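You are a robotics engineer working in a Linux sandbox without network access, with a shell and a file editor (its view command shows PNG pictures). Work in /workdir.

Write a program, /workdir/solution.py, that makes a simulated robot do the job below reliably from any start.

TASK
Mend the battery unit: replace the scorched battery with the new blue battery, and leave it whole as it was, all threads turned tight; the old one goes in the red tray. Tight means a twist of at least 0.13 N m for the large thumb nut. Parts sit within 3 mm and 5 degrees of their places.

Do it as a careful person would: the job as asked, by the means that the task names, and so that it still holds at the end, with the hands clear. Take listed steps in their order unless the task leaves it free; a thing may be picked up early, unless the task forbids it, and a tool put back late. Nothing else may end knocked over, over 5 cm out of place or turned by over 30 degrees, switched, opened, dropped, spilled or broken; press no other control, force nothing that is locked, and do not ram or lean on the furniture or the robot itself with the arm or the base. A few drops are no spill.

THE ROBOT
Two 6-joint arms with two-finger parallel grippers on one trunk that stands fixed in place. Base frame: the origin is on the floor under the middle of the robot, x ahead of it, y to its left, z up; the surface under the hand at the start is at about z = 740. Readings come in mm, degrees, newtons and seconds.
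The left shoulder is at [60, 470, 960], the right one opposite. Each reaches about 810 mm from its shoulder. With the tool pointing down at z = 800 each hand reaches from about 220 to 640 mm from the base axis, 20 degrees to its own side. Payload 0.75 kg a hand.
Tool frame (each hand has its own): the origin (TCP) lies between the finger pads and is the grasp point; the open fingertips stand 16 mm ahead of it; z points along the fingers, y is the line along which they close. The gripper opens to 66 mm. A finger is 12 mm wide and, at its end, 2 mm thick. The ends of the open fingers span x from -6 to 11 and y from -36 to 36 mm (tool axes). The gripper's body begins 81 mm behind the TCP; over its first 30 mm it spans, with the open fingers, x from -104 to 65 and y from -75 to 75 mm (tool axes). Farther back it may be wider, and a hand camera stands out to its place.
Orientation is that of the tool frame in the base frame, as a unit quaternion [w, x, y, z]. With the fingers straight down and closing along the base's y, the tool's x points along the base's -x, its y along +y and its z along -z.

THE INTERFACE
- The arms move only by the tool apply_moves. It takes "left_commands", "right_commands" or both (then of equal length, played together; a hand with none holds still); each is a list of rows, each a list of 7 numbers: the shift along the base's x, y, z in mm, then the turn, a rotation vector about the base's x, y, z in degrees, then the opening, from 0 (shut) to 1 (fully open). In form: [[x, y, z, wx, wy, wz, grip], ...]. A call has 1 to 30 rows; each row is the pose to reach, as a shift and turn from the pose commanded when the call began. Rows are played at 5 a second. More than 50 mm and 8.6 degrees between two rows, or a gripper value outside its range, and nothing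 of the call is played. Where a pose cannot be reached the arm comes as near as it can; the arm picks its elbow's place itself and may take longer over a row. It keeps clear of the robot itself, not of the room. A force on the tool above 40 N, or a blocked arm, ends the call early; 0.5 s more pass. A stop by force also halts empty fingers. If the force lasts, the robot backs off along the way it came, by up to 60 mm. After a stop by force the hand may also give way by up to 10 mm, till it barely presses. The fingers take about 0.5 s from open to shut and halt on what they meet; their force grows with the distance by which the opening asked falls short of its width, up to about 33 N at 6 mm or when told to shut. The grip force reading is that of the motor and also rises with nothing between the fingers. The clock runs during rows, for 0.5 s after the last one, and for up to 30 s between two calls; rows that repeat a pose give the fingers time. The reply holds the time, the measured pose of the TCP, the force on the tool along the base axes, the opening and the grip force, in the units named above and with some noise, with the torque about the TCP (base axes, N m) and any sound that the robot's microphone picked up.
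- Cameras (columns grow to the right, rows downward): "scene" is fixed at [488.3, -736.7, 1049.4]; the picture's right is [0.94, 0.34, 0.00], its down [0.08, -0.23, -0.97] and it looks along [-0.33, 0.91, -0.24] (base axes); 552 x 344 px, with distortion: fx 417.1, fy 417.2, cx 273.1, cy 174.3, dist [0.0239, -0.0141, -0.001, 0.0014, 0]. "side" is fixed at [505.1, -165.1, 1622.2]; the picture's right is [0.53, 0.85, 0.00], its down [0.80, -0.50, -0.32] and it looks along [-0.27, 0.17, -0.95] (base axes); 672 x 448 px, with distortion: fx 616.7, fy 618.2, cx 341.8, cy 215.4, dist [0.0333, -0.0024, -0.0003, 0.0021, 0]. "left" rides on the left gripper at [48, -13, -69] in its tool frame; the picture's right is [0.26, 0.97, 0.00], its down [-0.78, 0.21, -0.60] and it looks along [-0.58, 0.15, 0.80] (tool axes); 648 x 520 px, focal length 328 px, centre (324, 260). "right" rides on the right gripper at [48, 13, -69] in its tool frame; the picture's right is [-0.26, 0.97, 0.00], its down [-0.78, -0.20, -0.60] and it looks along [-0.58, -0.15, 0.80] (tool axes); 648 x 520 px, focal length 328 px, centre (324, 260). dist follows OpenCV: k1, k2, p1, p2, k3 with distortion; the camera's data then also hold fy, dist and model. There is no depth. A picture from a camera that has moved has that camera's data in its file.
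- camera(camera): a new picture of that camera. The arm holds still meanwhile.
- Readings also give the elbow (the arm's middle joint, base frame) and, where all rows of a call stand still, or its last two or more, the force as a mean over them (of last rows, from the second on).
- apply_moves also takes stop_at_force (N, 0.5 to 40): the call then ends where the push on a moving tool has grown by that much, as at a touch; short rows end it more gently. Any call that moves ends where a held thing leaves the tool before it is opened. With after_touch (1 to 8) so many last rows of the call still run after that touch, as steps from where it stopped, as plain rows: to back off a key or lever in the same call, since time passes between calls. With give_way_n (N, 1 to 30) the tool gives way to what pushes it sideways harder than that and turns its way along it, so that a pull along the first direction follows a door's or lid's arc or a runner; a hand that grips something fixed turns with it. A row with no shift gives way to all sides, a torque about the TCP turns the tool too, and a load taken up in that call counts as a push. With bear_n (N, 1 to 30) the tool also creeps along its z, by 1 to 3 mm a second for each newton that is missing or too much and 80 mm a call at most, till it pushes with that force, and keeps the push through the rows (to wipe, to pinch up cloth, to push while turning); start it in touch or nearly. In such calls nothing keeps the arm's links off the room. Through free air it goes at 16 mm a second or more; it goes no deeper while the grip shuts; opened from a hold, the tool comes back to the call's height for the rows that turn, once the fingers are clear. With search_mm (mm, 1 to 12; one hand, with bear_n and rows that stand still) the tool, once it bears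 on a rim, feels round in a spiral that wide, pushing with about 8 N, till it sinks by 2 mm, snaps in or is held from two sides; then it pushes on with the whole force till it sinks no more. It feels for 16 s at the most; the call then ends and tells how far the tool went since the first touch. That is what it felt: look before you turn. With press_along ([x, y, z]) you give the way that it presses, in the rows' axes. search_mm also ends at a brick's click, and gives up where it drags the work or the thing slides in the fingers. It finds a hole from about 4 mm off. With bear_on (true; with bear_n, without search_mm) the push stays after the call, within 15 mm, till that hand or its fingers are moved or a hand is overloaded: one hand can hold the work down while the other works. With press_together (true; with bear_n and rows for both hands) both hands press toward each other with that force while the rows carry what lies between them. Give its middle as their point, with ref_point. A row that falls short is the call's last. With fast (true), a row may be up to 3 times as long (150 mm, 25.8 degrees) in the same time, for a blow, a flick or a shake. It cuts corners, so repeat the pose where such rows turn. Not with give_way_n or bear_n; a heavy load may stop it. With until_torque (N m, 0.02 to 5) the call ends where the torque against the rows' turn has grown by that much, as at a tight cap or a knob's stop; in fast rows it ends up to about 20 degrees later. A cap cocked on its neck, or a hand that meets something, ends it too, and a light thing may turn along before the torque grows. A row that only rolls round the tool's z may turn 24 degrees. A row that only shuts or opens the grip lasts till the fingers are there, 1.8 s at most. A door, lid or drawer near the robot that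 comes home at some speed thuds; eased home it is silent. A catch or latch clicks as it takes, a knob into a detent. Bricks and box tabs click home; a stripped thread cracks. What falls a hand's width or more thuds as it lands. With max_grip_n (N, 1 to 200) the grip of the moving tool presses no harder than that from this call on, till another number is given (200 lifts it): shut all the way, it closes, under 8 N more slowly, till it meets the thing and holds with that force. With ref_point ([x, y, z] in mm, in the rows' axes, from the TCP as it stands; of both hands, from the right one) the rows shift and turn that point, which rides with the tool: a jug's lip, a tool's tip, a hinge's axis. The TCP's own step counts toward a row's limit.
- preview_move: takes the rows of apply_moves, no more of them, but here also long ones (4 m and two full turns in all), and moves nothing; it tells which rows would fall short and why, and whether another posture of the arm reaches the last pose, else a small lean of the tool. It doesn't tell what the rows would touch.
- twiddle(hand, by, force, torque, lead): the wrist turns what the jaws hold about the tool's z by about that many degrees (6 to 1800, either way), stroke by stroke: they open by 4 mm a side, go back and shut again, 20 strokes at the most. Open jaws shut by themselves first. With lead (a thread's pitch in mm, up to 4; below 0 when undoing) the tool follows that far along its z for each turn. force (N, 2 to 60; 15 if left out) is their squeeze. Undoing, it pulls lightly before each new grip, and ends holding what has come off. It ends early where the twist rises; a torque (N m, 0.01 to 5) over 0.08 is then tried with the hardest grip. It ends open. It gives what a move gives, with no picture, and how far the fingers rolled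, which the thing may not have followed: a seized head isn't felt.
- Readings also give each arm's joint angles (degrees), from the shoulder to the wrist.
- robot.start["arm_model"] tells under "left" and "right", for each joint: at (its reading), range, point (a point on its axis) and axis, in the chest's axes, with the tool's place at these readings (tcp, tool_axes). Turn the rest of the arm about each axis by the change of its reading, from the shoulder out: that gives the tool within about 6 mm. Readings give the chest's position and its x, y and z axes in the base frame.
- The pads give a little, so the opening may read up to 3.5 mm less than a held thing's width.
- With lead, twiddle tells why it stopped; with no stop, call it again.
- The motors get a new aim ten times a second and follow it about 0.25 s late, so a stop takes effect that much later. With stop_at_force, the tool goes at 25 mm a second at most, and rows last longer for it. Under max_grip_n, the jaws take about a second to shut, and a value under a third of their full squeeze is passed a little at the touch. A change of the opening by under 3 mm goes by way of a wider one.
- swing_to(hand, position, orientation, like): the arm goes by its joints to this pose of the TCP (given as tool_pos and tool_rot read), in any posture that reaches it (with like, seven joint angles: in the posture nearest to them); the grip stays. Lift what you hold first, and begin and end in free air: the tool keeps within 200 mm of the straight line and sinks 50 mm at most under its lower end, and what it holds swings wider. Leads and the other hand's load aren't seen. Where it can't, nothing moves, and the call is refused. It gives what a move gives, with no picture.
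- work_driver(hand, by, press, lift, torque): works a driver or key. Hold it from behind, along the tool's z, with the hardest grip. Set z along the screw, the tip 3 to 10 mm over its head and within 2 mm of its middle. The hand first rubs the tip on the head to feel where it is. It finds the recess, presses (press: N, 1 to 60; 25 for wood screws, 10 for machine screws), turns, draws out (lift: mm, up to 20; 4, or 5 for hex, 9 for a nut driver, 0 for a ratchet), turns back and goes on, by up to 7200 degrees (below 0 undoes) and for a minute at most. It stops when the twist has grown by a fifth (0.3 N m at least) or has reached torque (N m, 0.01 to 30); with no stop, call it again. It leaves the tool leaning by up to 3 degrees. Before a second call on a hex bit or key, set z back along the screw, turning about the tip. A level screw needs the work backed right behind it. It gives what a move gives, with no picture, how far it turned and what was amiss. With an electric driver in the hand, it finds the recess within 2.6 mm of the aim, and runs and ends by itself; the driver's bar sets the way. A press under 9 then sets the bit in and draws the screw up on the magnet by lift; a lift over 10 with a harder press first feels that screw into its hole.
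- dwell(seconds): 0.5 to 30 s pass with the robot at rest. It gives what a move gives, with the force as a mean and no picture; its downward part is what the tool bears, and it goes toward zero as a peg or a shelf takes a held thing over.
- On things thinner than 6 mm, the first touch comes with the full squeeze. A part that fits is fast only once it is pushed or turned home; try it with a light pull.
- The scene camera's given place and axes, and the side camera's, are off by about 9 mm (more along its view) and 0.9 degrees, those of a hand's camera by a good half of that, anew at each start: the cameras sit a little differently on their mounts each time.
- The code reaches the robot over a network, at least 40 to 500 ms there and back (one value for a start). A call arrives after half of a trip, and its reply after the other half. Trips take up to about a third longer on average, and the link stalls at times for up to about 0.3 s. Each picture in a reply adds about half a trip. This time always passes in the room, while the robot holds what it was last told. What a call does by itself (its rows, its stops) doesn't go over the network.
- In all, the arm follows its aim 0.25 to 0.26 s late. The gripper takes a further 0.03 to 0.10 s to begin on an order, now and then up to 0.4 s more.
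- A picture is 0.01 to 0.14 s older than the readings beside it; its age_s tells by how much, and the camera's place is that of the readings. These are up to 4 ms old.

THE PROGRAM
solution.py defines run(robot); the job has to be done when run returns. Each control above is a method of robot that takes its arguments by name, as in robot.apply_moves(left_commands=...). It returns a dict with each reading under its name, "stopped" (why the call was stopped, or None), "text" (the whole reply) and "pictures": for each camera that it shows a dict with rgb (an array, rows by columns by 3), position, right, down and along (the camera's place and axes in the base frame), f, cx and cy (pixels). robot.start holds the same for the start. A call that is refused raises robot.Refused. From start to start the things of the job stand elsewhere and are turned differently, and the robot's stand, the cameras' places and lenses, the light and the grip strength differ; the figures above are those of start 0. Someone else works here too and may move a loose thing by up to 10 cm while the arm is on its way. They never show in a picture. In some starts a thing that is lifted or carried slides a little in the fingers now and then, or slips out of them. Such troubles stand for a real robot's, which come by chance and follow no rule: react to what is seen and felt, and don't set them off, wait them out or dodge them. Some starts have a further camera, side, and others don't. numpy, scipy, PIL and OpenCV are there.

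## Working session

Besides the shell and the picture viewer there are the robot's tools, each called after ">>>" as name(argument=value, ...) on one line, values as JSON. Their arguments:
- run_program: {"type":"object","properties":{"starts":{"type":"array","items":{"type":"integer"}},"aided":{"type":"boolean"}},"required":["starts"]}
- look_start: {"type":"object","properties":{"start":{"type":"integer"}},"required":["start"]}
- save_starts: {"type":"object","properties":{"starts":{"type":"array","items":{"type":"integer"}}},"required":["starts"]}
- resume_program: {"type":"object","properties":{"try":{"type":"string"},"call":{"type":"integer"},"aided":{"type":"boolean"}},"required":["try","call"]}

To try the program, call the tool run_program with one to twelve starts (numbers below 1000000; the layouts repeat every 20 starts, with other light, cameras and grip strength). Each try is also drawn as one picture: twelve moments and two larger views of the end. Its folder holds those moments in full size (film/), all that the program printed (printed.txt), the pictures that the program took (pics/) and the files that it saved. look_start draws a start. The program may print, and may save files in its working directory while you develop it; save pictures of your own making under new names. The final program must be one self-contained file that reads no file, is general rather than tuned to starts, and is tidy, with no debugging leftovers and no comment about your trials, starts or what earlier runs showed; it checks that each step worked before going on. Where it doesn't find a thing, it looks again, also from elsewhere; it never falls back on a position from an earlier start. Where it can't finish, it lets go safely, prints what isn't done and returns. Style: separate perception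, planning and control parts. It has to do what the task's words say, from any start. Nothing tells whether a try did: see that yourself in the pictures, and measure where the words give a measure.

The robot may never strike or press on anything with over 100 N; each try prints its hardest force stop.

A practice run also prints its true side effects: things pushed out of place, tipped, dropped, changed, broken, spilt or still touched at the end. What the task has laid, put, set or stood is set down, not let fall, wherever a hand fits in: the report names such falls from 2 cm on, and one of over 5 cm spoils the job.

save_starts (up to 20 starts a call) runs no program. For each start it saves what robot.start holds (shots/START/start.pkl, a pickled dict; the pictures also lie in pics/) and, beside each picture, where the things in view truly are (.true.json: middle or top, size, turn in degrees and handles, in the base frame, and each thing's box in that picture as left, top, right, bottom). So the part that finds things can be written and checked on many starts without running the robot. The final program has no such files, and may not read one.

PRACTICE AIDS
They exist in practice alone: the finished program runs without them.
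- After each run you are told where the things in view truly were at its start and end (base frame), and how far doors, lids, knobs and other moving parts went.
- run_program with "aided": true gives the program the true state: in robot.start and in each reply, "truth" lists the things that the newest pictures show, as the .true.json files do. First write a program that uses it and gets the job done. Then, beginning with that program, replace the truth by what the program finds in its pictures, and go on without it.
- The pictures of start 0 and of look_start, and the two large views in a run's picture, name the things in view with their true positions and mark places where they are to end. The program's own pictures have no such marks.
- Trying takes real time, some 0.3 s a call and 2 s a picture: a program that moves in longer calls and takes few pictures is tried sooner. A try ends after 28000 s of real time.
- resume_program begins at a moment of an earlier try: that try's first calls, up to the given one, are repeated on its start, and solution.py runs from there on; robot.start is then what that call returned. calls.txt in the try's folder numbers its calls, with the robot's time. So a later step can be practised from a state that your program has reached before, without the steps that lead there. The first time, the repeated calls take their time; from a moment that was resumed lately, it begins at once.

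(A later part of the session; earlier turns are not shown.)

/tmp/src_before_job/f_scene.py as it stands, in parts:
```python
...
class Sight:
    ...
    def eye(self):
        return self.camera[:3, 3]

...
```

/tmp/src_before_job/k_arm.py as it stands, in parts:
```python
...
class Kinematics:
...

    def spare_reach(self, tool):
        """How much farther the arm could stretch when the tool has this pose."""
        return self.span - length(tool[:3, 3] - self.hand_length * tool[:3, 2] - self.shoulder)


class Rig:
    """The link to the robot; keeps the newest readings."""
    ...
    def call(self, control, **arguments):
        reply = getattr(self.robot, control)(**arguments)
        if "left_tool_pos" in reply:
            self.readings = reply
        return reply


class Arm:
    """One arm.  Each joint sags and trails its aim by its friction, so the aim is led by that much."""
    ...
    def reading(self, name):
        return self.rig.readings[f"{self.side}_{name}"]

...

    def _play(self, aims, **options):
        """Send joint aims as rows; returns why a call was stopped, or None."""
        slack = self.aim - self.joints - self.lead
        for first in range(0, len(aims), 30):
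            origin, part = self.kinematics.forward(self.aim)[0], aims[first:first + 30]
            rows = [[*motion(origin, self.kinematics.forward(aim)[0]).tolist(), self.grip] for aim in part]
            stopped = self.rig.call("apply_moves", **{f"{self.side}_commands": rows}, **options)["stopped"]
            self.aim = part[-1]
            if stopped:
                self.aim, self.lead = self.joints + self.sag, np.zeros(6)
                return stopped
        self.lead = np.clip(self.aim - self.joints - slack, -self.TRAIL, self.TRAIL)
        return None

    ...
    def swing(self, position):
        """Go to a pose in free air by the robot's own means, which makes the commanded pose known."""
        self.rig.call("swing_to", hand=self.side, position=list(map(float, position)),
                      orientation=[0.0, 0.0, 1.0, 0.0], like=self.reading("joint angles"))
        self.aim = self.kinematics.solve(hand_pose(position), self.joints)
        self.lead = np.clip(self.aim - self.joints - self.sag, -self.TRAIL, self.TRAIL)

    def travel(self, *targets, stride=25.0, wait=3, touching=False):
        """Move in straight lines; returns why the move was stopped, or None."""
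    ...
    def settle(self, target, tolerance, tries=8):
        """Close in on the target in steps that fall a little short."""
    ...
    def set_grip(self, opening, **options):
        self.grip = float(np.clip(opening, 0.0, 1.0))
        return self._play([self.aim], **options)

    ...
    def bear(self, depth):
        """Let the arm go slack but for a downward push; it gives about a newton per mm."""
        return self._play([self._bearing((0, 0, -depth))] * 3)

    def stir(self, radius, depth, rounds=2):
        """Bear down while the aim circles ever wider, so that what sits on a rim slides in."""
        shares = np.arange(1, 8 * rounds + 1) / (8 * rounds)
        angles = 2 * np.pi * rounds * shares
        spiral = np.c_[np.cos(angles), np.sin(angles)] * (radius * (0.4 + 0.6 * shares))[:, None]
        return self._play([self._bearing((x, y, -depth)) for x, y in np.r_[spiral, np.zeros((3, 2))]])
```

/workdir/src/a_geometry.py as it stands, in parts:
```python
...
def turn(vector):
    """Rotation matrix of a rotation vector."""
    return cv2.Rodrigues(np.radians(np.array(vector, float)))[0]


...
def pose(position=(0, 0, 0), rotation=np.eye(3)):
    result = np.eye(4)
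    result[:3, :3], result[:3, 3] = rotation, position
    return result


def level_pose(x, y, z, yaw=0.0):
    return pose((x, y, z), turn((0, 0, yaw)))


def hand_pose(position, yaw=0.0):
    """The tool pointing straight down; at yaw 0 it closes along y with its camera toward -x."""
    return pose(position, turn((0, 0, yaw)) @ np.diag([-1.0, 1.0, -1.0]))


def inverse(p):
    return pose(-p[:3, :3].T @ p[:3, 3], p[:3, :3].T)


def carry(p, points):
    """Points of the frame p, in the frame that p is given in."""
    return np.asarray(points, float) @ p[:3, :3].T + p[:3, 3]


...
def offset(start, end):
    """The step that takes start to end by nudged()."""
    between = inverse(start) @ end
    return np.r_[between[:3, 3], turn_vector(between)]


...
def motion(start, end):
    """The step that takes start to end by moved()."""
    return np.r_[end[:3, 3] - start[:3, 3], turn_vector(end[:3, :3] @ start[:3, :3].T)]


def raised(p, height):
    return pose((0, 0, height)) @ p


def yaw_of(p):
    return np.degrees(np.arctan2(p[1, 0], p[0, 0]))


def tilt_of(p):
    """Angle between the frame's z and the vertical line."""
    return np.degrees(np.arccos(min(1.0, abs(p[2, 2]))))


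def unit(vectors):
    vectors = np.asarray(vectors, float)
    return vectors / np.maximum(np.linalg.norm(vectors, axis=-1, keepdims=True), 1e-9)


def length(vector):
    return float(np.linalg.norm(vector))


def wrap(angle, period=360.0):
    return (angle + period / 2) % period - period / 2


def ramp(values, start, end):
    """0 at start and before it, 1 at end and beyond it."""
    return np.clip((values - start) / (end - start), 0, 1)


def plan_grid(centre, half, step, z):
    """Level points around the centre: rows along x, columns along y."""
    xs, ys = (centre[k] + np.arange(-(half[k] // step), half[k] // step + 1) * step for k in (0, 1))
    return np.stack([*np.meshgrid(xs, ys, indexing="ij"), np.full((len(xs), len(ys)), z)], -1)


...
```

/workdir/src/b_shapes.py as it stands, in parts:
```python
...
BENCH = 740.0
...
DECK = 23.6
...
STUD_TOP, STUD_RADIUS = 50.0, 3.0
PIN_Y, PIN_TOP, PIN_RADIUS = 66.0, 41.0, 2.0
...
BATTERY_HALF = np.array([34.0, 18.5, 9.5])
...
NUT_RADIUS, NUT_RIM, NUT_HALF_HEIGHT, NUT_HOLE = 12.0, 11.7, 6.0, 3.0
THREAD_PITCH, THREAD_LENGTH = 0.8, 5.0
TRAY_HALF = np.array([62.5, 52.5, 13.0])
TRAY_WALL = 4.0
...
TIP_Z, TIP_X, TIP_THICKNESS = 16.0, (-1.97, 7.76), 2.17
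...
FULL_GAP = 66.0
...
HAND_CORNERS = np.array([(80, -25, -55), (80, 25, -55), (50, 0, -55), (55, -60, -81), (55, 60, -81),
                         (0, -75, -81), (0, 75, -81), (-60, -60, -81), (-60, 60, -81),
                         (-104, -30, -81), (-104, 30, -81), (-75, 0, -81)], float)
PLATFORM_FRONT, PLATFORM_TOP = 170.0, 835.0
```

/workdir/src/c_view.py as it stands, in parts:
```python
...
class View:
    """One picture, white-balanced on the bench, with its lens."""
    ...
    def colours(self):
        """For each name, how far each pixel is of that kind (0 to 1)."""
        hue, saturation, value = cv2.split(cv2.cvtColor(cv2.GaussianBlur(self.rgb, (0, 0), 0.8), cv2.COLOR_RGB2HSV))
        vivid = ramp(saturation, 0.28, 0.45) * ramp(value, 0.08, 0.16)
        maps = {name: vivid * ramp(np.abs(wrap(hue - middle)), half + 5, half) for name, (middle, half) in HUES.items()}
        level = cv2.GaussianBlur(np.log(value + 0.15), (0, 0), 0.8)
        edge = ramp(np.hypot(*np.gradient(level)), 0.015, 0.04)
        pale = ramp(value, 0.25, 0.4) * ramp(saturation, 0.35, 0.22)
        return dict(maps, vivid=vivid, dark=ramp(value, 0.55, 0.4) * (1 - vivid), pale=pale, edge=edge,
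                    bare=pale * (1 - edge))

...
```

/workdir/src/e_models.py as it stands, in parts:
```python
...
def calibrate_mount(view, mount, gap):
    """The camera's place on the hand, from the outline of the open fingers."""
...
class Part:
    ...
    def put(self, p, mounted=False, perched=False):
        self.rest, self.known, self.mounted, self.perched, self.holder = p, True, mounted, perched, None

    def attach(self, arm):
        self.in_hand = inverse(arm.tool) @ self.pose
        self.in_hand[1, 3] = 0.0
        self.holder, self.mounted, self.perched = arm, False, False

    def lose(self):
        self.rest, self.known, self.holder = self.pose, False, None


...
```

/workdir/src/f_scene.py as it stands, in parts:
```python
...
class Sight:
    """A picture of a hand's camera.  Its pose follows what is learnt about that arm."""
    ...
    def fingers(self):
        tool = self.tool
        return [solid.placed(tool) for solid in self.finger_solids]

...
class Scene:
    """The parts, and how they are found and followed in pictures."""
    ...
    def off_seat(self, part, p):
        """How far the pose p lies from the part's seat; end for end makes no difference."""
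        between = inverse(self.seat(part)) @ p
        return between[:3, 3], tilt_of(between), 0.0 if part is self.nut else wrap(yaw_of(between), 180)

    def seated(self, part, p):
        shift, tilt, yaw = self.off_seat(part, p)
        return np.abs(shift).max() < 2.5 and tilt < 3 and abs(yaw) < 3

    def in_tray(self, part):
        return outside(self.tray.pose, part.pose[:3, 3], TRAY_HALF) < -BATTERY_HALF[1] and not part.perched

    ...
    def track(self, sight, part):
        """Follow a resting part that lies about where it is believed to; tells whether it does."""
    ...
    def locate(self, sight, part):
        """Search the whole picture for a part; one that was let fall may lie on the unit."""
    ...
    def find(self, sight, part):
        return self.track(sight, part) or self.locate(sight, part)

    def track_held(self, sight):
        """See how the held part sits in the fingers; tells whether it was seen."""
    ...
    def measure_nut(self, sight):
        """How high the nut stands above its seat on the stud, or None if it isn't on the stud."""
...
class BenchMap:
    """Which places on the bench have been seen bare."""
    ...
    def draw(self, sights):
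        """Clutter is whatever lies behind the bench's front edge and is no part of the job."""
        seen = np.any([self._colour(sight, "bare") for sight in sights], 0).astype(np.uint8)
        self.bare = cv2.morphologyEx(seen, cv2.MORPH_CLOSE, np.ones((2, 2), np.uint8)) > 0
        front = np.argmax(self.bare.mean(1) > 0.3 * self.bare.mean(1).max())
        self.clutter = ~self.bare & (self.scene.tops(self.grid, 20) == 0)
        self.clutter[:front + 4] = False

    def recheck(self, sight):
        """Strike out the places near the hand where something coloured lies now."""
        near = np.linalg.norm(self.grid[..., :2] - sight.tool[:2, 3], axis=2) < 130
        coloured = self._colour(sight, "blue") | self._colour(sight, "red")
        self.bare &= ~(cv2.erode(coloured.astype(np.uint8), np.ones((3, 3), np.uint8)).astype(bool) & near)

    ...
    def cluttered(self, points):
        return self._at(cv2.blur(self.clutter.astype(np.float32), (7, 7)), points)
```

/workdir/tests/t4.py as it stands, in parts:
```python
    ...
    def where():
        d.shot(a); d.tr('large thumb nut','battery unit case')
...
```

View /workdir/view/a.jpg

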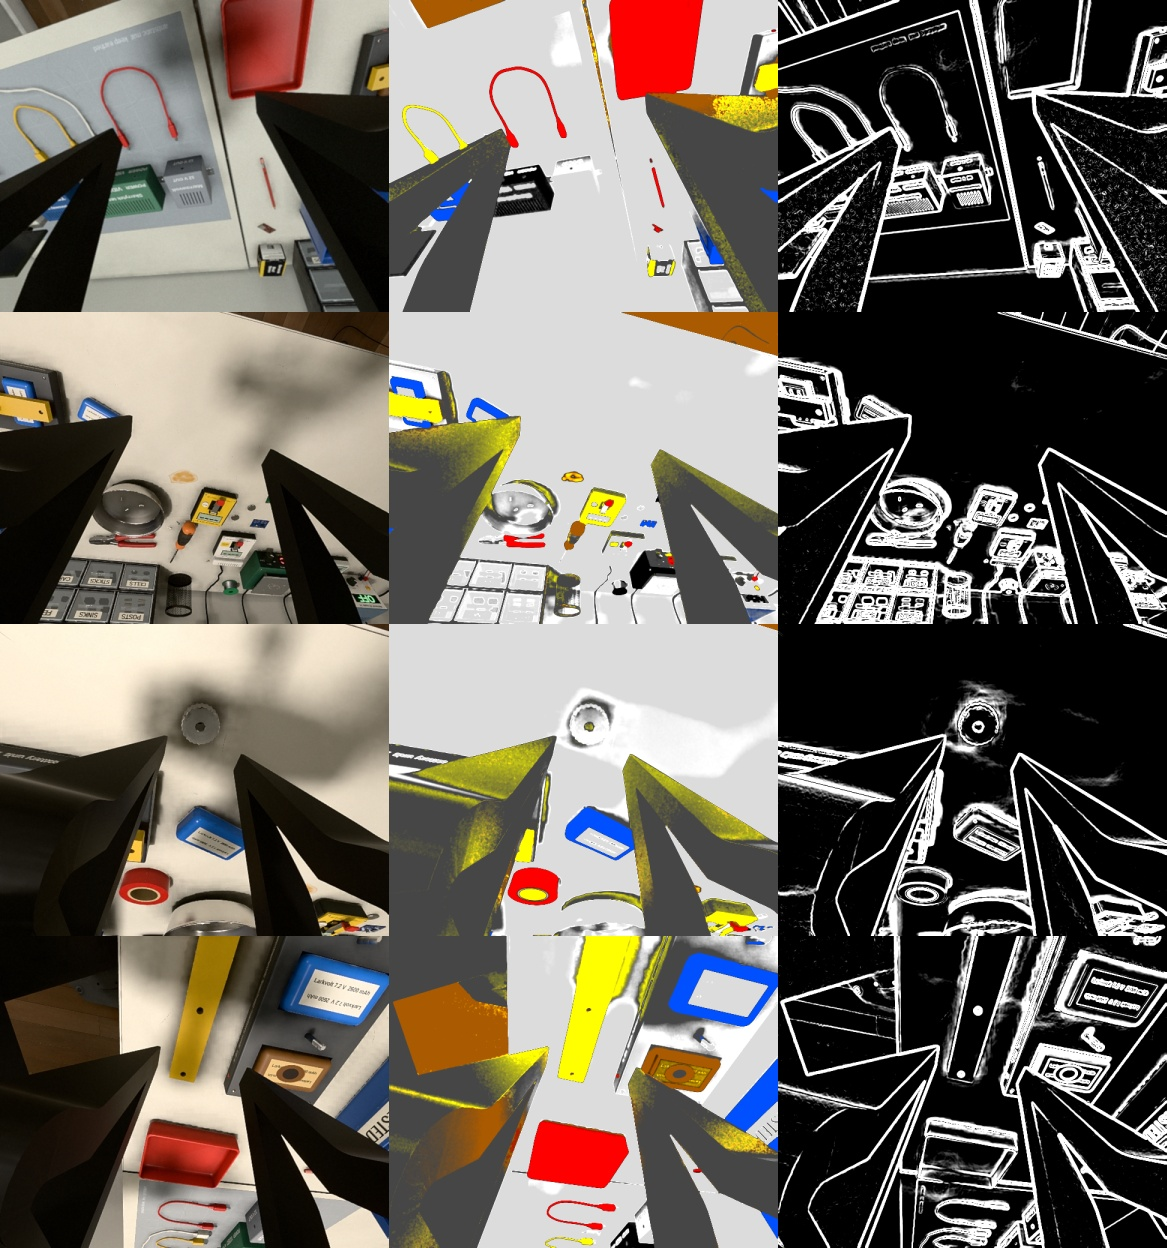

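```bash
cd /workdir; 
python3 - <<'EOF'
def sub(f,a,b):
    s=open(f).read(); assert s.count(a)==1,(f,a,s.count(a)); open(f,'w').write(s.replace(a,b))
sub('src/c_view.py','ramp(value, 0.08, 0.16)','ramp(value, 0.14, 0.24)')
sub('src/k_arm.py','''    def spare_reach(self, tool):
        """How much farther the arm could stretch when the tool has this pose."""
        return self.span - length(tool[:3, 3] - self.hand_length * tool[:3, 2] - self.shoulder)

''','')
sub('src/k_arm.py','''    def _play(self''','''    def _stretch(self, tools):
        """From the shoulder to the wrist, for any number of tool poses."""
        k = self.kinematics
        return tools[..., :3, 3] - self.error[:3] - k.hand_length * tools[..., :3, 2] - k.shoulder

    def spare_reach(self, tools):
        """How much farther the arm could stretch."""
        return self.kinematics.span - np.linalg.norm(self._stretch(tools), axis=-1)

    def roll_at(self, tools):
        """About the roll_angle that goes with tool poses that point down."""
        stretch = self._stretch(tools)
        facing = np.arctan2(-tools[..., 1, 0], -tools[..., 0, 0])
        return wrap(np.degrees(facing - np.arctan2(stretch[..., 1], stretch[..., 0])))

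    def within_reach(self, tool, spare=12.0):
        """The pose, drawn level toward the shoulder as far as need be."""
        stretch = self._stretch(tool)
        excess = length(stretch[:2]) - np.sqrt((self.kinematics.span - spare) ** 2 - stretch[2] ** 2)
        return pose((*(-max(excess, 0.0) * unit(stretch[:2])), 0.0)) @ tool

    def _play(self''')
EOF
cat > src/h_plan.py <<'EOF'


# ======================================================================================
# Planning: which hand takes a part how, and where it sets it down
# ======================================================================================

Grip = namedtuple("Grip", "width opening poses")    # poses: of the tool, in the part's frame
Goals = namedtuple("Goals", "poses costs")          # poses that a part may end in
Move = namedtuple("Move", "cost arm grasp goal")


def turned(p, yaws):
    return np.array([p @ level_pose(0, 0, 0, yaw) for yaw in yaws])


class Planner:
    """Costs are in mm of detour that would be worth making to avoid something."""

    RELAY, STRETCHED, BLOCKED = 250.0, 500.0, 2000.0
    CLEARANCE = 9.0

    def __init__(self, scene, bench, arms):
        self.scene, self.bench, self.arms = scene, bench, arms

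    def grip(self, part):
        """A battery is taken near one end, where the finger passes the stud."""
        if part is self.scene.nut:
            return Grip(22.4, 44.0, [hand_pose((0, 0, 13), yaw) for yaw in range(0, 360, 45)])
        if part is self.scene.bar:
            return Grip(27.4, 42.0, [hand_pose((0, 0, 12.5), yaw) @ pose((-3, 0, 0)) for yaw in (-90, 90)])
        height, opening = (TIP_Z, 46.0) if part.mounted else (13.0, 49.0)
        return Grip(36.3, opening, [hand_pose((0, 0, height), yaw) @ pose((-19, 0, 0)) for yaw in (0, 180)])

    def _fingertips(self, part):
        y = self.grip(part).opening / 2 + TIP_THICKNESS
        return np.array([(x, side * y, TIP_Z) for x in TIP_X for side in (-1, 1)])

    def _cost(self, arm, part, tools):
        """How ill each of these tool poses suits the arm when it works on the part."""
        def placed(points):
            return np.einsum("nij,pj->npi", tools[:, :3, :3], points) + tools[:, None, :3, 3]

        spare, roll = arm.spare_reach(tools), np.abs(arm.roll_at(tools))
        corners, tips = placed(HAND_CORNERS), placed(self._fingertips(part))
        on_platform = ((corners[..., 0] < PLATFORM_FRONT + 15) & (corners[..., 2] < PLATFORM_TOP + 15)).any(1)
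        blocked = (BENCH + self.scene.tops(tips, 2.0, skip=part) > tips[..., 2] + 5).any(1)
        cost = (2 * np.maximum(50 - spare, 0) + self.STRETCHED * (spare < 20) + self.BLOCKED * blocked
                + 0.5 * np.maximum(roll - 120, 0) + 20 * self.bench.cluttered(corners).sum(1))
        return np.where((spare < 2) | (roll > 163) | on_platform, np.inf, cost)

    def seat(self, part):
        poses = turned(self.scene.seat(part), range(0, 360, 90 if part is self.scene.nut else 180))
        return Goals(poses, np.zeros(len(poses)))

    def tray(self):
        """In the middle of the tray, and lengthwise if the arm can."""
        yaws = np.arange(0, 360, 15)
        middle = self.scene.tray.pose @ pose((0, 0, TRAY_WALL - TRAY_HALF[2] + BATTERY_HALF[2]))
        return Goals(turned(middle, yaws), 0.5 * np.abs(wrap(yaws, 180)))

    def _footprints(self, part, poses):
        """Points under the part, and under the fingers that open beside it, for each pose."""
        body = plan_grid((0, 0), part.half, part.half[:2].min() - 0.01, 0.0).reshape(-1, 3)
        ends = part.half * [(x, y, 0) for x in (-1, 1) for y in (-1, 1)]
        points = np.concatenate([body, ends] + [carry(grasp, self._fingertips(part)) for grasp in self.grip(part).poses[:4]])
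        return np.einsum("nij,pj->npi", poses[:, :3, :3], points) + poses[:, None, :3, 3]

    def room(self, part, poses):
        return self.bench.room(self._footprints(part, poses), skip=part).min(1)

    def parking(self, part, onward):
        """Free places on the bench from which some hand can take the part on to its goals."""
        scene = self.scene
        places = plan_grid(scene.case.pose[:2, 3], (220, 340), 10.0, BENCH + part.half[2]).reshape(-1, 3)
        places = places[self.bench.room(places, skip=part) > part.half[:2].min() + 8]
        yaws = yaw_of(part.pose) + np.arange(0, 360, 90 if part is scene.nut else 30)
        poses = np.tile(turned(np.eye(4), yaws), (len(places), 1, 1))
        poses[:, :3, 3] = np.repeat(places, len(yaws), 0)
        room = self.room(part, poses)
        poses, room = poses[room > 8], room[room > 8]
        costs = 0.4 * np.linalg.norm(poses[:, :2, 3] - scene.case.pose[:2, 3], axis=1) + 4 * np.maximum(26 - room, 0)
        if part in (scene.nut, scene.bar):    # leave free what both hands reach
            tools = np.tile(hand_pose((0, 0, 0)), (*self._footprints(part, poses).shape[:2], 1, 1))
            tools[..., :3, 3] = self._footprints(part, poses)
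            costs += 120 * np.all([arm.spare_reach(tools) > 20 for arm in self.arms], 0).mean(1)
        costs += np.min([self._cost(arm, part, poses @ grasp)
                         + (self._cost(arm, part, onward.poses @ grasp) + onward.costs).min()
                         for arm in self.arms for grasp in self.grip(part).poses[::len(self.grip(part).poses) // 2]], 0)
        return Goals(poses[np.isfinite(costs)], costs[np.isfinite(costs)])

    def choose(self, part, goals):
        """The best way to bring the part to one of the goals; its cost is infinite if there is none."""
        if part.holder:
            ways = [(part.holder, inverse(part.in_hand), 0.0)]
        else:
            ways = [(arm, grasp, self._cost(arm, part, (part.pose @ grasp)[None])[0])
                    for arm in self.arms for grasp in self.grip(part).poses]
        best = Move(np.inf, None, None, None)
        for arm, grasp, first in ways:
            if first < best.cost and len(goals.poses):
                tools = goals.poses @ grasp
                rolling = np.abs(arm.roll_at(tools) - arm.roll_at(part.pose @ grasp))
                costs = first + goals.costs + self._cost(arm, part, tools) + 0.15 * rolling
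                if costs.min() < best.cost:
                    best = Move(costs.min(), arm, grasp, goals.poses[costs.argmin()])
        return best

    def next_move(self, part, goals):
        """The first move toward the goals, and whether it only hands the part on by way of the bench."""
        direct = self.choose(part, goals)
        if direct.cost > self.RELAY:
            relay = self.choose(part, self.parking(part, goals))
            if relay.cost + self.RELAY < direct.cost:
                return relay, True
        return direct, False

    def route(self, part, goal):
        """Tool poses that carry the held part to above the goal, no higher than need be."""
        start, radius = part.pose, length(part.half[:2])
        places = np.linspace(start[:2, 3], goal[:2, 3], int(length(goal[:2, 3] - start[:2, 3]) / 22) + 2)
        tops = np.maximum(self.scene.tops(places, radius + 22, skip=part), 2 * TRAY_HALF[2])
        tops = np.where(self.bench.cluttered(places) > 0.2, np.maximum(tops, STUD_TOP), tops)
        if abs(wrap(yaw_of(goal) - yaw_of(start))) > 30:
            tops[0] = max(tops[0], STUD_TOP)
        heights = BENCH + tops + self.CLEARANCE + part.half[2]
        poses = [raised(start, heights[0] - start[2, 3])]
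        poses += [pose((*place, z), goal[:3, :3]) for place, z in zip(places, heights)]
        return [p @ inverse(part.in_hand) for p in poses]

    def viewpoints(self, arm, wide):
        """High places on the arm's own side; from each the camera sees a strip across the bench."""
        side = np.sign(arm.kinematics.shoulder[1])
        places = ((260, 340), (380, 340), (500, 300)) if wide else ((230, 140), (330, 140), (430, 140))
        return [arm.within_reach(hand_pose((x, side * y, BENCH + 350)), 30) for x, y in places]

    def resting_place(self, arm):
        return 300.0, 330.0 * np.sign(arm.kinematics.shoulder[1]), BENCH + 260
EOF
cat > src/l_skills.py <<'EOF'


# ======================================================================================
# Control: looking, picking up, setting down and fitting in
# ======================================================================================

class Trouble(Exception):
    """A step did not work out."""


def note(*a): print('  ', *a)  #dbg


class Hands:
    """What the two hands can do.  One works at a time while the other rests out of its way."""

    SAFE_HEIGHT = BENCH + 135

    def __init__(self, rig, arms, scene, bench, planner):
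        self.rig, self.arms, self.scene, self.bench, self.planner = rig, arms, scene, bench, planner
        self.resting, self.calibrated = set(), set()

    # ---- moving

    def check_hold(self, arm):
        part = self.scene.held(arm)
        if part and arm.gap < self.planner.grip(part).width - 11:
            part.lose()
            raise Trouble(f"the {part.name} has slipped out of the fingers")

    def move(self, arm, *targets, **options):
        """A move through free air."""
        stopped = arm.travel(*targets, **options)
        self.check_hold(arm)
        if stopped:
            raise Trouble(f"the {arm.side} arm was stopped: {stopped}")

    def press(self, arm, target, stride=2.0):
        """A slow move that may end in touch."""
        stopped = arm.travel(target, stride=stride, touching=True)
        if stopped: note('press stopped', stopped[:80])  #dbg
        self.check_hold(arm)

    def _rise(self, arm):
        """The poses by which the hand gets straight up to the safe height."""
        tool = arm.tool
        if tool[2, 3] > self.SAFE_HEIGHT - 10:
            return []
        clear = raised(tool, max(BENCH + 85 - tool[2, 3], 0))
        return [clear, arm.within_reach(raised(tool, self.SAFE_HEIGHT - tool[2, 3]))]

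    def rest(self, arm):
        if arm not in self.resting:
            place = self.planner.resting_place(arm)
            if self._rise(arm):
                self.move(arm, *self._rise(arm), hand_pose(place), wait=0)
            arm.swing(place)
            self.resting.add(arm)

    def use(self, arm):
        for other in self.arms:
            if other is not arm:
                self.rest(other)
        self.resting.discard(arm)

    def approach(self, arm, target):
        """Bring the empty hand over the top of everything to a pose above the work."""
        self.use(arm)
        over = arm.within_reach(raised(target, max(self.SAFE_HEIGHT - target[2, 3], 0)))
        self.move(arm, *self._rise(arm), over, arm.within_reach(target, 5))

    def open(self, arm, gap):
        arm.set_grip(gap / FULL_GAP)

    # ---- looking

    def picture(self, arm):
        return Sight(View(self.rig.call("camera", camera=arm.side)["pictures"][arm.side]), arm)

    def look(self, arm, part):
        """A picture in which the part is found, and with it whatever the hand holds."""
        scene, sight = self.scene, self.picture(arm)
        note('look', arm.side, part.name, 'call', len(self.rig.robot.log) - 1)  #dbg
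        self.check_hold(arm)
        held = scene.held(arm)
        if held and not scene.track_held(sight):
            raise Trouble(f"the {held.name} doesn't sit in the fingers as it should")
        if part is not scene.case:
            scene.track(sight, scene.case)
        if part is not held and not scene.find(sight, part):
            if part is not scene.case:
                part.lose()
            raise Trouble(f"the {part.name} isn't where it was")
        return sight

    def _calibrate(self, arm, sights):
        mount, fit = max((calibrate_mount(sight.view, arm.mount, arm.gap) for sight in sights),
                         key=lambda result: result[1].support)
        note('mount', arm.side, round(fit.support, 2), offset(arm.mount, mount))  #dbg
        if fit.support > 0.5:
            arm.mount = mount
            self.calibrated.add(arm)

    def survey(self):
        """Look over the bench from high up, find every part that isn't known, and map the free places."""
        scene, sights = self.scene, []
        for wide in (False, True):
            for arm in self.arms:
                self.rest(arm)
                self.use(arm)
                self.open(arm, FULL_GAP)
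                own = []
                for viewpoint in self.planner.viewpoints(arm, wide):
                    self.move(arm, viewpoint, stride=35)
                    own.append(self.picture(arm))
                if arm not in self.calibrated:
                    self._calibrate(arm, own)
                anchored = [sight for sight in own if scene.find(sight, scene.case)]
                for sight in own:
                    if sight in anchored:
                        scene.track(sight, scene.case)
                    sight.freeze()
                sights += own
            if scene.case.known:
                for part in scene.parts:
                    if not part.mounted:
                        any(scene.track(sight, part) for sight in sights) or part.lose()
                    if not part.known:
                        any(scene.locate(sight, part) for sight in sights)
            missing = [part.name for part in scene.parts if not part.known]
            if not missing:
                self.bench.draw(sights)
                return
        raise Trouble(f"cannot find the {missing[0]}")

    def seek(self, arm, part):
        """Look for a part around the place where it was last; tells whether it was found."""
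        for height, yaw in ((130, 0), (130, 180), (210, 0)):
            tool = hand_pose(part.pose[:3, 3] * (1, 1, 0) + (0, 0, BENCH + height), yaw) @ pose((-15, 0, 0))
            if abs(arm.roll_at(tool)) < 160:
                self.approach(arm, tool)
                sight = self.picture(arm)
                self.scene.find(sight, self.scene.case)
                if self.scene.locate(sight, part):
                    return True
        return False

    # ---- picking up and setting down

    def aim_at(self, arm, part, grasp, heights):
        """Come down toward a grasp, looking at each height."""
        scene = self.scene
        for height in heights:
            self.move(arm, arm.within_reach(raised(part.pose @ grasp, height), 5), stride=12)
            self.look(arm, scene.case if part.mounted else part)

    def close_on(self, arm, part, grasp):
        """Go the last way down, and shut the fingers on the part."""
        target = part.pose @ grasp
        self.press(arm, target, stride=5)
        arm.settle(target, (1, 1, 1.5, 1.2, 1.2, 3 if part is self.scene.nut else 1), 4)
        note('at', part.name, motion(target, arm.tool))  #dbg
        if part is self.scene.old and part.mounted:    # only its upper half stands out of the pocket
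            arm.bear(3)
        arm.set_grip(0, max_grip_n=200)
        if abs(arm.gap - self.planner.grip(part).width) > 4.5:
            raise Trouble(f"the fingers have missed the {part.name}")

    def pick(self, arm, part, grasp):
        scene, planned = self.scene, part.pose
        arm.grip = self.planner.grip(part).opening / FULL_GAP
        self.approach(arm, raised(planned @ grasp, 55))
        self.look(arm, scene.case if part.mounted else part)
        change = offset(planned, part.pose)
        if length(change[:2]) > 25 or abs(change[5]) > 15:
            raise Trouble(f"the {part.name} has been moved")
        self.aim_at(arm, part, grasp, (20,))
        self.close_on(arm, part, grasp)
        part.attach(arm)
        self.lift(arm)

    def lift(self, arm):
        """Draw the held part straight up, clear of what it sat in, and see how it is held."""
        part = self.scene.held(arm)
        self.press(arm, raised(arm.tool, 15), stride=3)
        self.move(arm, self.planner.route(part, part.pose)[0], stride=6)
        self.look(arm, part)
        note('in hand', part.in_hand[:3, 3], part.in_hand[:2, 2] * 57.3, arm.gap)  #dbg

    def carry_to(self, arm, goal):
        self.move(arm, *self.planner.route(self.scene.held(arm), goal))

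    def let_go(self, arm):
        self.open(arm, arm.gap + 12)
        self.move(arm, raised(arm.tool, 35), stride=8)

    def set_down(self, arm, goal):
        """Lower the held part until it stands, and let go."""
        part = self.scene.held(arm)
        target = goal @ inverse(part.in_hand)
        self.move(arm, raised(target, 10), stride=8)
        self.press(arm, raised(target, -5), stride=3)
        height = part.pose[2, 3] - goal[2, 3]
        note('down', part.name, height)  #dbg
        if height > 7:
            raise Trouble(f"something is in the way of the {part.name}")
        part.put(level_pose(*part.pose[:2, 3], goal[2, 3], yaw_of(part.pose)))
        self.let_go(arm)
        self.look(arm, part)

    def park(self, arm, onward):
        """Set the held part down on a free place of the bench."""
        part = self.scene.held(arm)
        for _ in range(4):
            move = self.planner.choose(part, self.planner.parking(part, onward))
            if move.goal is None:
                break
            note('park', part.name, move.goal[:3, 3] - self.scene.case.pose[:3, 3], yaw_of(move.goal), move.cost)  #dbg
            self.carry_to(arm, move.goal)
            self.bench.recheck(self.look(arm, part))
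            if self.planner.room(part, move.goal[None])[0] > 4:
                return self.set_down(arm, move.goal)
        raise Trouble(f"there is no free place for the {part.name}")

    def lay_in_tray(self, arm):
        part = self.scene.held(arm)
        for _ in range(4):
            move = self.planner.choose(part, self.planner.tray())
            if move.goal is None:
                break
            self.carry_to(arm, move.goal)
            before = self.scene.tray.pose
            self.look(arm, self.scene.tray)
            change = self.scene.tray.pose[:3, 3] - before[:3, 3]
            if length(change) < 15:
                return self.set_down(arm, pose(change) @ move.goal)
        raise Trouble("cannot get over the tray")

    # ---- fitting in

    def _over_seat(self, part, yaw, height):
        """The tool's pose with which the held part stands so high over its seat."""
        return self.scene.seat(part) @ level_pose(0, 0, height, yaw) @ inverse(part.in_hand)

    def _height(self, part):
        return self.scene.off_seat(part, part.pose)[0][2]

    def line_up(self, arm, yaw, entry):
        """Hold the part just above the height at which it would first touch, and right over its seat."""
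        part, scene = self.scene.held(arm), self.scene
        self.carry_to(arm, scene.seat(part) @ level_pose(0, 0, 0, yaw))
        before = scene.case.pose
        self.look(arm, scene.case)
        if length(scene.case.pose[:2, 3] - before[:2, 3]) > 15:
            raise Trouble("the unit has been moved")
        if tilt_of(part.in_hand) > 12:
            raise Trouble(f"the {part.name} hangs askew in the fingers")
        spin = 5.0 if part is scene.nut else 0.35
        self.move(arm, self._over_seat(part, yaw, entry + 6), stride=5)
        for _ in range(3):
            arm.settle(self._over_seat(part, yaw, entry + 5), (0.5, 0.5, 2.5, 0.8, 0.8, spin), 4)
            self.look(arm, scene.case)
            miss = motion(arm.tool, self._over_seat(part, yaw, entry + 5))
            note('line up', miss)  #dbg
            if length(miss[:2]) < 1.5 and abs(miss[5]) < 3 * spin:
                break
        arm.settle(self._over_seat(part, yaw, entry + 4), (0.4, 0.4, 2.5, 0.8, 0.8, spin), 4)
        self.check_hold(arm)

    def _pass(self, arm, yaw, entry):
        """Lower the part past a rim at this height, wiggling it if it catches; tells whether it passed."""
        part = self.scene.held(arm)
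        self.press(arm, self._over_seat(part, yaw, entry - 6))
        for radius in (2.0, 3.5, None):
            note('pass', entry, self.scene.off_seat(part, part.pose))  #dbg
            if self._height(part) < entry - 2.5:
                return True
            if radius:
                arm.stir(radius, 6, twist=radius)
                self.check_hold(arm)
        return False

    def fit_in(self, arm, goal):
        """Put the held battery into its pocket, or the bar onto the stud and the pins."""
        part, scene = self.scene.held(arm), self.scene
        yaw = yaw_of(inverse(scene.seat(part)) @ goal)
        foot = scene.seat(part)[2, 3] - part.half[2] - BENCH
        entries = [top - foot for top in ((STUD_TOP, PIN_TOP) if part is scene.bar else (DECK,))]
        for _ in range(3):
            self.line_up(arm, yaw, entries[0])
            if all(self._pass(arm, yaw, entry) for entry in entries):
                tips_below = TIP_Z - part.in_hand[2, 3]
                home = 0.0 if part is scene.bar else max(tips_below, 0.0)    # the fingertips meet the deck first
                self.press(arm, self._over_seat(part, yaw, home - 4), stride=3)
                note('home', home, scene.off_seat(part, part.pose))  #dbg
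                part.put(scene.seat(part), mounted=True)
                self.let_go(arm)
                return self.confirm_seated(arm, part)
            self.press(arm, raised(arm.tool, entries[0] + 8 - self._height(part)), stride=3)
        raise Trouble(f"the {part.name} doesn't go into its place")

    def confirm_seated(self, arm, part):
        scene, sight = self.scene, self.picture(arm)
        part.lose()
        part.mounted = False
        seen = scene.fit(sight, part, part.pose, *scene.HELD) if scene.find(sight, scene.case) else None
        note('seated', seen is not None and scene.off_seat(part, seen))  #dbg
        if seen is None or not scene.seated(part, seen):
            raise Trouble(f"the {part.name} isn't seated")
        part.put(scene.seat(part), mounted=True)
EOF
cat > src/m_thread.py <<'EOF'


class NutTurner:
    """Turns the thumb nut in strokes of the wrist's last joint, with a look before each new grip."""

    SWEEP = 165.0                  # the joint goes this far to either side
    STIFFNESS = 0.17               # N m for each degree by which it trails its aim
    SNUG, TIGHT, ENOUGH = 0.08, 0.28, 0.19

    def __init__(self, hands):
        self.hands, self.scene, self.nut = hands, hands.scene, hands.scene.nut

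    def _arm(self):
        return max(self.hands.arms, key=lambda arm: arm.spare_reach(hand_pose(self.nut.pose[:3, 3])))

    def _tool(self, arm, roll, height):
        """The tool so high over the nut's middle, with the last joint at this angle."""
        place = self.nut.pose[:3, 3] + (0, 0, height)
        return hand_pose(place, roll - arm.roll_at(hand_pose(place)))

    def _come_over(self, arm, roll):
        arm.grip = self.hands.planner.grip(self.nut).opening / FULL_GAP
        self.hands.approach(arm, self._tool(arm, 0.9 * roll, 65))
        self.hands.look(arm, self.scene.case)
        self.hands.move(arm, self._tool(arm, 0.9 * roll, 28), stride=12)
        arm.roll(roll - arm.roll_angle)

    def _upright(self, arm, height):
        return hand_pose(self.nut.pose[:3, 3] + (0, 0, height), yaw_of(arm.tool) + 180)

    def _rise(self, arm):
        """How high the nut stands above its seat."""
        rise = self.scene.measure_nut(self.hands.look(arm, self.scene.case))
        note('rise', rise)  #dbg
        if rise is None:
            self.nut.lose()
            self.nut.mounted = False
            raise Trouble("the thumb nut isn't on the stud")
        return rise

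    def _grip(self, arm, height):
        """Take hold of the nut and bear on it lightly; returns how the last joint trails in free air."""
        target = self._upright(arm, height)
        self.hands.press(arm, target, stride=5)
        arm.settle(target, (1.2, 1, 2, 1.2, 1.2, 5), 4)
        note('grip', motion(target, arm.tool)[:3])  #dbg
        arm.set_grip(0, max_grip_n=200)
        if abs(arm.gap - self.hands.planner.grip(self.nut).width) > 4.5:
            raise Trouble("the fingers have missed the thumb nut")
        arm.bear(2)

    def _draw_back(self, arm, roll):
        """Let go, and turn the hand back above the nut."""
        self.hands.open(arm, self.hands.planner.grip(self.nut).opening)
        self.hands.move(arm, self._upright(arm, 26), stride=8, wait=1)
        arm.roll(roll - arm.roll_angle)

    def _comes_off(self, arm):
        """Pull lightly on the gripped nut; tells whether it follows."""
        before = arm.tool
        arm.travel(raised(before, 9), stride=3, touching=True)
        note('pull', arm.tool[2, 3] - before[2, 3])  #dbg
        if arm.tool[2, 3] - before[2, 3] > 4:
            return True
        arm.bear(1)
        return False

    def unscrew(self):
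        """Ends with the nut in the hand; returns that arm."""
        arm, turns = self._arm(), 0.0
        self._come_over(arm, -self.SWEEP)
        for _ in range(14):
            rise = self._rise(arm)
            self._grip(arm, 13)
            start = arm.roll_angle
            arm.roll(self.SWEEP - start)
            turns += (arm.roll_angle - start) / 360
            if max(turns * THREAD_PITCH, rise + 1.5) > THREAD_LENGTH - 1.2:
                held = inverse(arm.tool) @ raised(self.nut.pose, THREAD_PITCH)
                if self._comes_off(arm):
                    self.nut.put(arm.tool @ pose((0, 0, held[2, 3]), held[:3, :3]))
                    self.nut.attach(arm)
                    self.hands.lift(arm)
                    return arm
            self._draw_back(arm, -self.SWEEP)
        raise Trouble("the thumb nut doesn't come off")

    def start(self, arm):
        """Set the held nut on the stud and give it its first turn."""
        hands, nut = self.hands, self.nut
        entry = STUD_TOP + BENCH - (self.scene.seat(nut)[2, 3] - NUT_HALF_HEIGHT)
        for _ in range(3):
            tool = self.scene.seat(nut) @ inverse(nut.in_hand)
            yaw = self.SWEEP - 8 - arm.roll_at(tool)
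            hands.line_up(arm, yaw, entry)
            hands.press(arm, hands._over_seat(nut, yaw, THREAD_LENGTH - 4))
            arm.stir(1.5, 4, rounds=1)
            note('on stud', self.scene.off_seat(nut, nut.pose)[0])  #dbg
            arm.roll(-self.SWEEP - arm.roll_angle)
            hands.check_hold(arm)
            if not self._comes_off(arm):
                nut.put(raised(self.scene.seat(nut), THREAD_LENGTH - 1.5), mounted=True)
                return self._draw_back(arm, self.SWEEP)
            hands.lift(arm)
        raise Trouble("the thumb nut doesn't take the thread")

    def _twist(self, arm, slack):
        """The torque against a clockwise turn, from how far the last joint trails."""
        return self.STIFFNESS * (slack - arm.roll_trail)

    def _feel_home(self, arm):
        """Turn on in short steps to the end of the stroke; returns the twist once the nut is tight."""
        slack, best, snug_for = arm.roll_trail, 0.0, 0.0
        while arm.roll_angle > -self.SWEEP:
            step = 7.0 if best > self.SNUG else 20.0
            if arm.roll(-step, wait=2):
                raise Trouble("the wrist was stopped while it turned the thumb nut")
            twist = self._twist(arm, slack)
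            note('twist %.0f %.2f' % (arm.roll_angle, twist), arm.reading('ft_torque')[2], arm.gap) if twist > 0.04 else 0  #dbg
            best = max(best, twist)
            snug_for += step * (best > self.ENOUGH)
            if twist > self.TIGHT or snug_for > 45:
                arm.roll(twist / self.STIFFNESS)
                return best
        return None

    def tighten(self):
        """Run the nut down and turn it tight; returns the twist."""
        arm = self._arm()
        if length(arm.tool[:3, 3] - self.nut.pose[:3, 3]) > 40 or arm.roll_angle < self.SWEEP - 10:
            self._come_over(arm, self.SWEEP)
        for _ in range(16):
            rise = self._rise(arm)
            self._grip(arm, 13 if rise > 1.5 else 14.5)
            if rise > 1.5:
                arm.roll(-self.SWEEP - arm.roll_angle)
            else:
                twist = self._feel_home(arm)
                if twist:
                    self._draw_back(arm, arm.roll_angle)
                    if self._rise(arm) < 1.2:
                        return twist
            self._draw_back(arm, self.SWEEP)
        raise Trouble("the thumb nut doesn't come tight")
EOF
cat > src/n_job.py <<'EOF'


# ======================================================================================
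# The job
# ======================================================================================

class Job:
    """The steps.  Each starts from wherever the parts are, so it can be taken up again after a mishap."""

    ATTEMPTS = 6

    def __init__(self, robot):
        rig = Rig(robot)
        self.troubles = (Trouble, robot.Refused)
        self.arms = [Arm(rig, side) for side in ("left", "right")]
        self.scene = Scene()
        bench = BenchMap(self.scene)
        self.planner = Planner(self.scene, bench, self.arms)
        self.hands = Hands(rig, self.arms, self.scene, bench, self.planner)
        self.turner = NutTurner(self.hands)
        self.steps = [("look over the bench", self.hands.survey),
                      ("take off the thumb nut", self.take_off_nut),
                      ("take off the clamp bar", lambda: self.set_aside(self.scene.bar)),
                      ("lay the scorched battery in the tray", self.discard_old),
                      ("put in the new battery", lambda: self.mount(self.scene.new)),
                      ("put on the clamp bar", lambda: self.mount(self.scene.bar)),
                      ("put on the thumb nut", self.put_on_nut),
                      ("turn the thumb nut tight", self.tighten)]

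    def fetch(self, part, goals):
        """Get the part into a hand that reaches one of the goals, handing it on by the bench if need be."""
        for _ in range(3):
            move, relayed = self.planner.next_move(part, goals)
            if move.arm is None:
                break
            note('fetch', part.name, move.arm.side, relayed, round(move.cost), 'roll', move.arm.roll_at(part.pose @ move.grasp).round())  #dbg
            if not part.holder:
                self.hands.pick(move.arm, part, move.grasp)
            if not relayed:
                return move
            self.hands.park(move.arm, goals)
        raise Trouble(f"no hand can bring the {part.name} to its place")

    def set_aside(self, part):
        if part.mounted or part.perched:
            move = self.planner.choose(part, self.planner.parking(part, self.planner.seat(part)))
            if move.arm is None:
                raise Trouble(f"no hand can set the {part.name} aside")
            self.hands.pick(move.arm, part, move.grasp)
        if part.holder:
            self.hands.park(part.holder, self.planner.seat(part))

    def take_off_nut(self):
        if self.scene.nut.mounted:
            self.turner.unscrew()
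        self.set_aside(self.scene.nut)

    def discard_old(self):
        old = self.scene.old
        if not self.scene.in_tray(old):
            self.hands.lay_in_tray(self.fetch(old, self.planner.tray()).arm)
        if not self.scene.in_tray(old):
            raise Trouble("the scorched battery isn't in the tray")

    def mount(self, part):
        if not part.mounted:
            move = self.fetch(part, self.planner.seat(part))
            self.hands.fit_in(move.arm, move.goal)

    def put_on_nut(self):
        nut = self.scene.nut
        if not nut.mounted:
            self.turner.start(self.fetch(nut, self.planner.seat(nut)).arm)

    def tighten(self):
        self.put_on_nut()
        print(f"The thumb nut is tight at about {self.turner.tighten():.2f} N m.")

    def free_hands(self):
        """Set down what is held, and let go of whatever else is between the fingers."""
        for arm in self.arms:
            part = self.scene.held(arm)
            if part:
                self.hands.lift_clear(arm)
                self.hands.park(arm, self.planner.tray() if part is self.scene.old else self.planner.seat(part))
            elif arm.grip == 0:
                self.hands.open(arm, max(arm.gap + 12, 42))

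    def find_again(self):
        for part in self.scene.parts:
            if not part.known and part.pose is not None and self.scene.case.known:
                arm = max(self.arms, key=lambda arm: (arm not in self.hands.resting, arm.spare_reach(part.pose)))
                self.hands.seek(arm, part)
        if not all(part.known for part in self.scene.parts):
            self.hands.survey()

    def attempt(self, name, step):
        for attempt in range(self.ATTEMPTS):
            try:
                note('==', name, attempt, 'call', len(self.hands.rig.robot.log) - 1, 't', self.hands.rig.readings['time_s']); snapshot(self)  #dbg
                if attempt:
                    self.free_hands()
                    self.find_again()
                step()
                return True
            except self.troubles as trouble:
                print(f"Trying to {name}: {trouble}.")
        return False

    def finish(self):
        try:
            self.free_hands()
            for arm in self.arms:
                self.hands.rest(arm)
        except self.troubles as trouble:
            print(f"Could not draw the hands back: {trouble}.")

    def do(self):
        left = [name for name, _ in self.steps]
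        for name, step in self.steps:
            if not self.attempt(name, step):
                break
            left.remove(name)
        self.finish()
        print("Not done: " + "; ".join(left) + "." if left else "The battery unit is mended.")


def run(robot):
    Job(robot).do()
EOF
```

```text
(no output)
```

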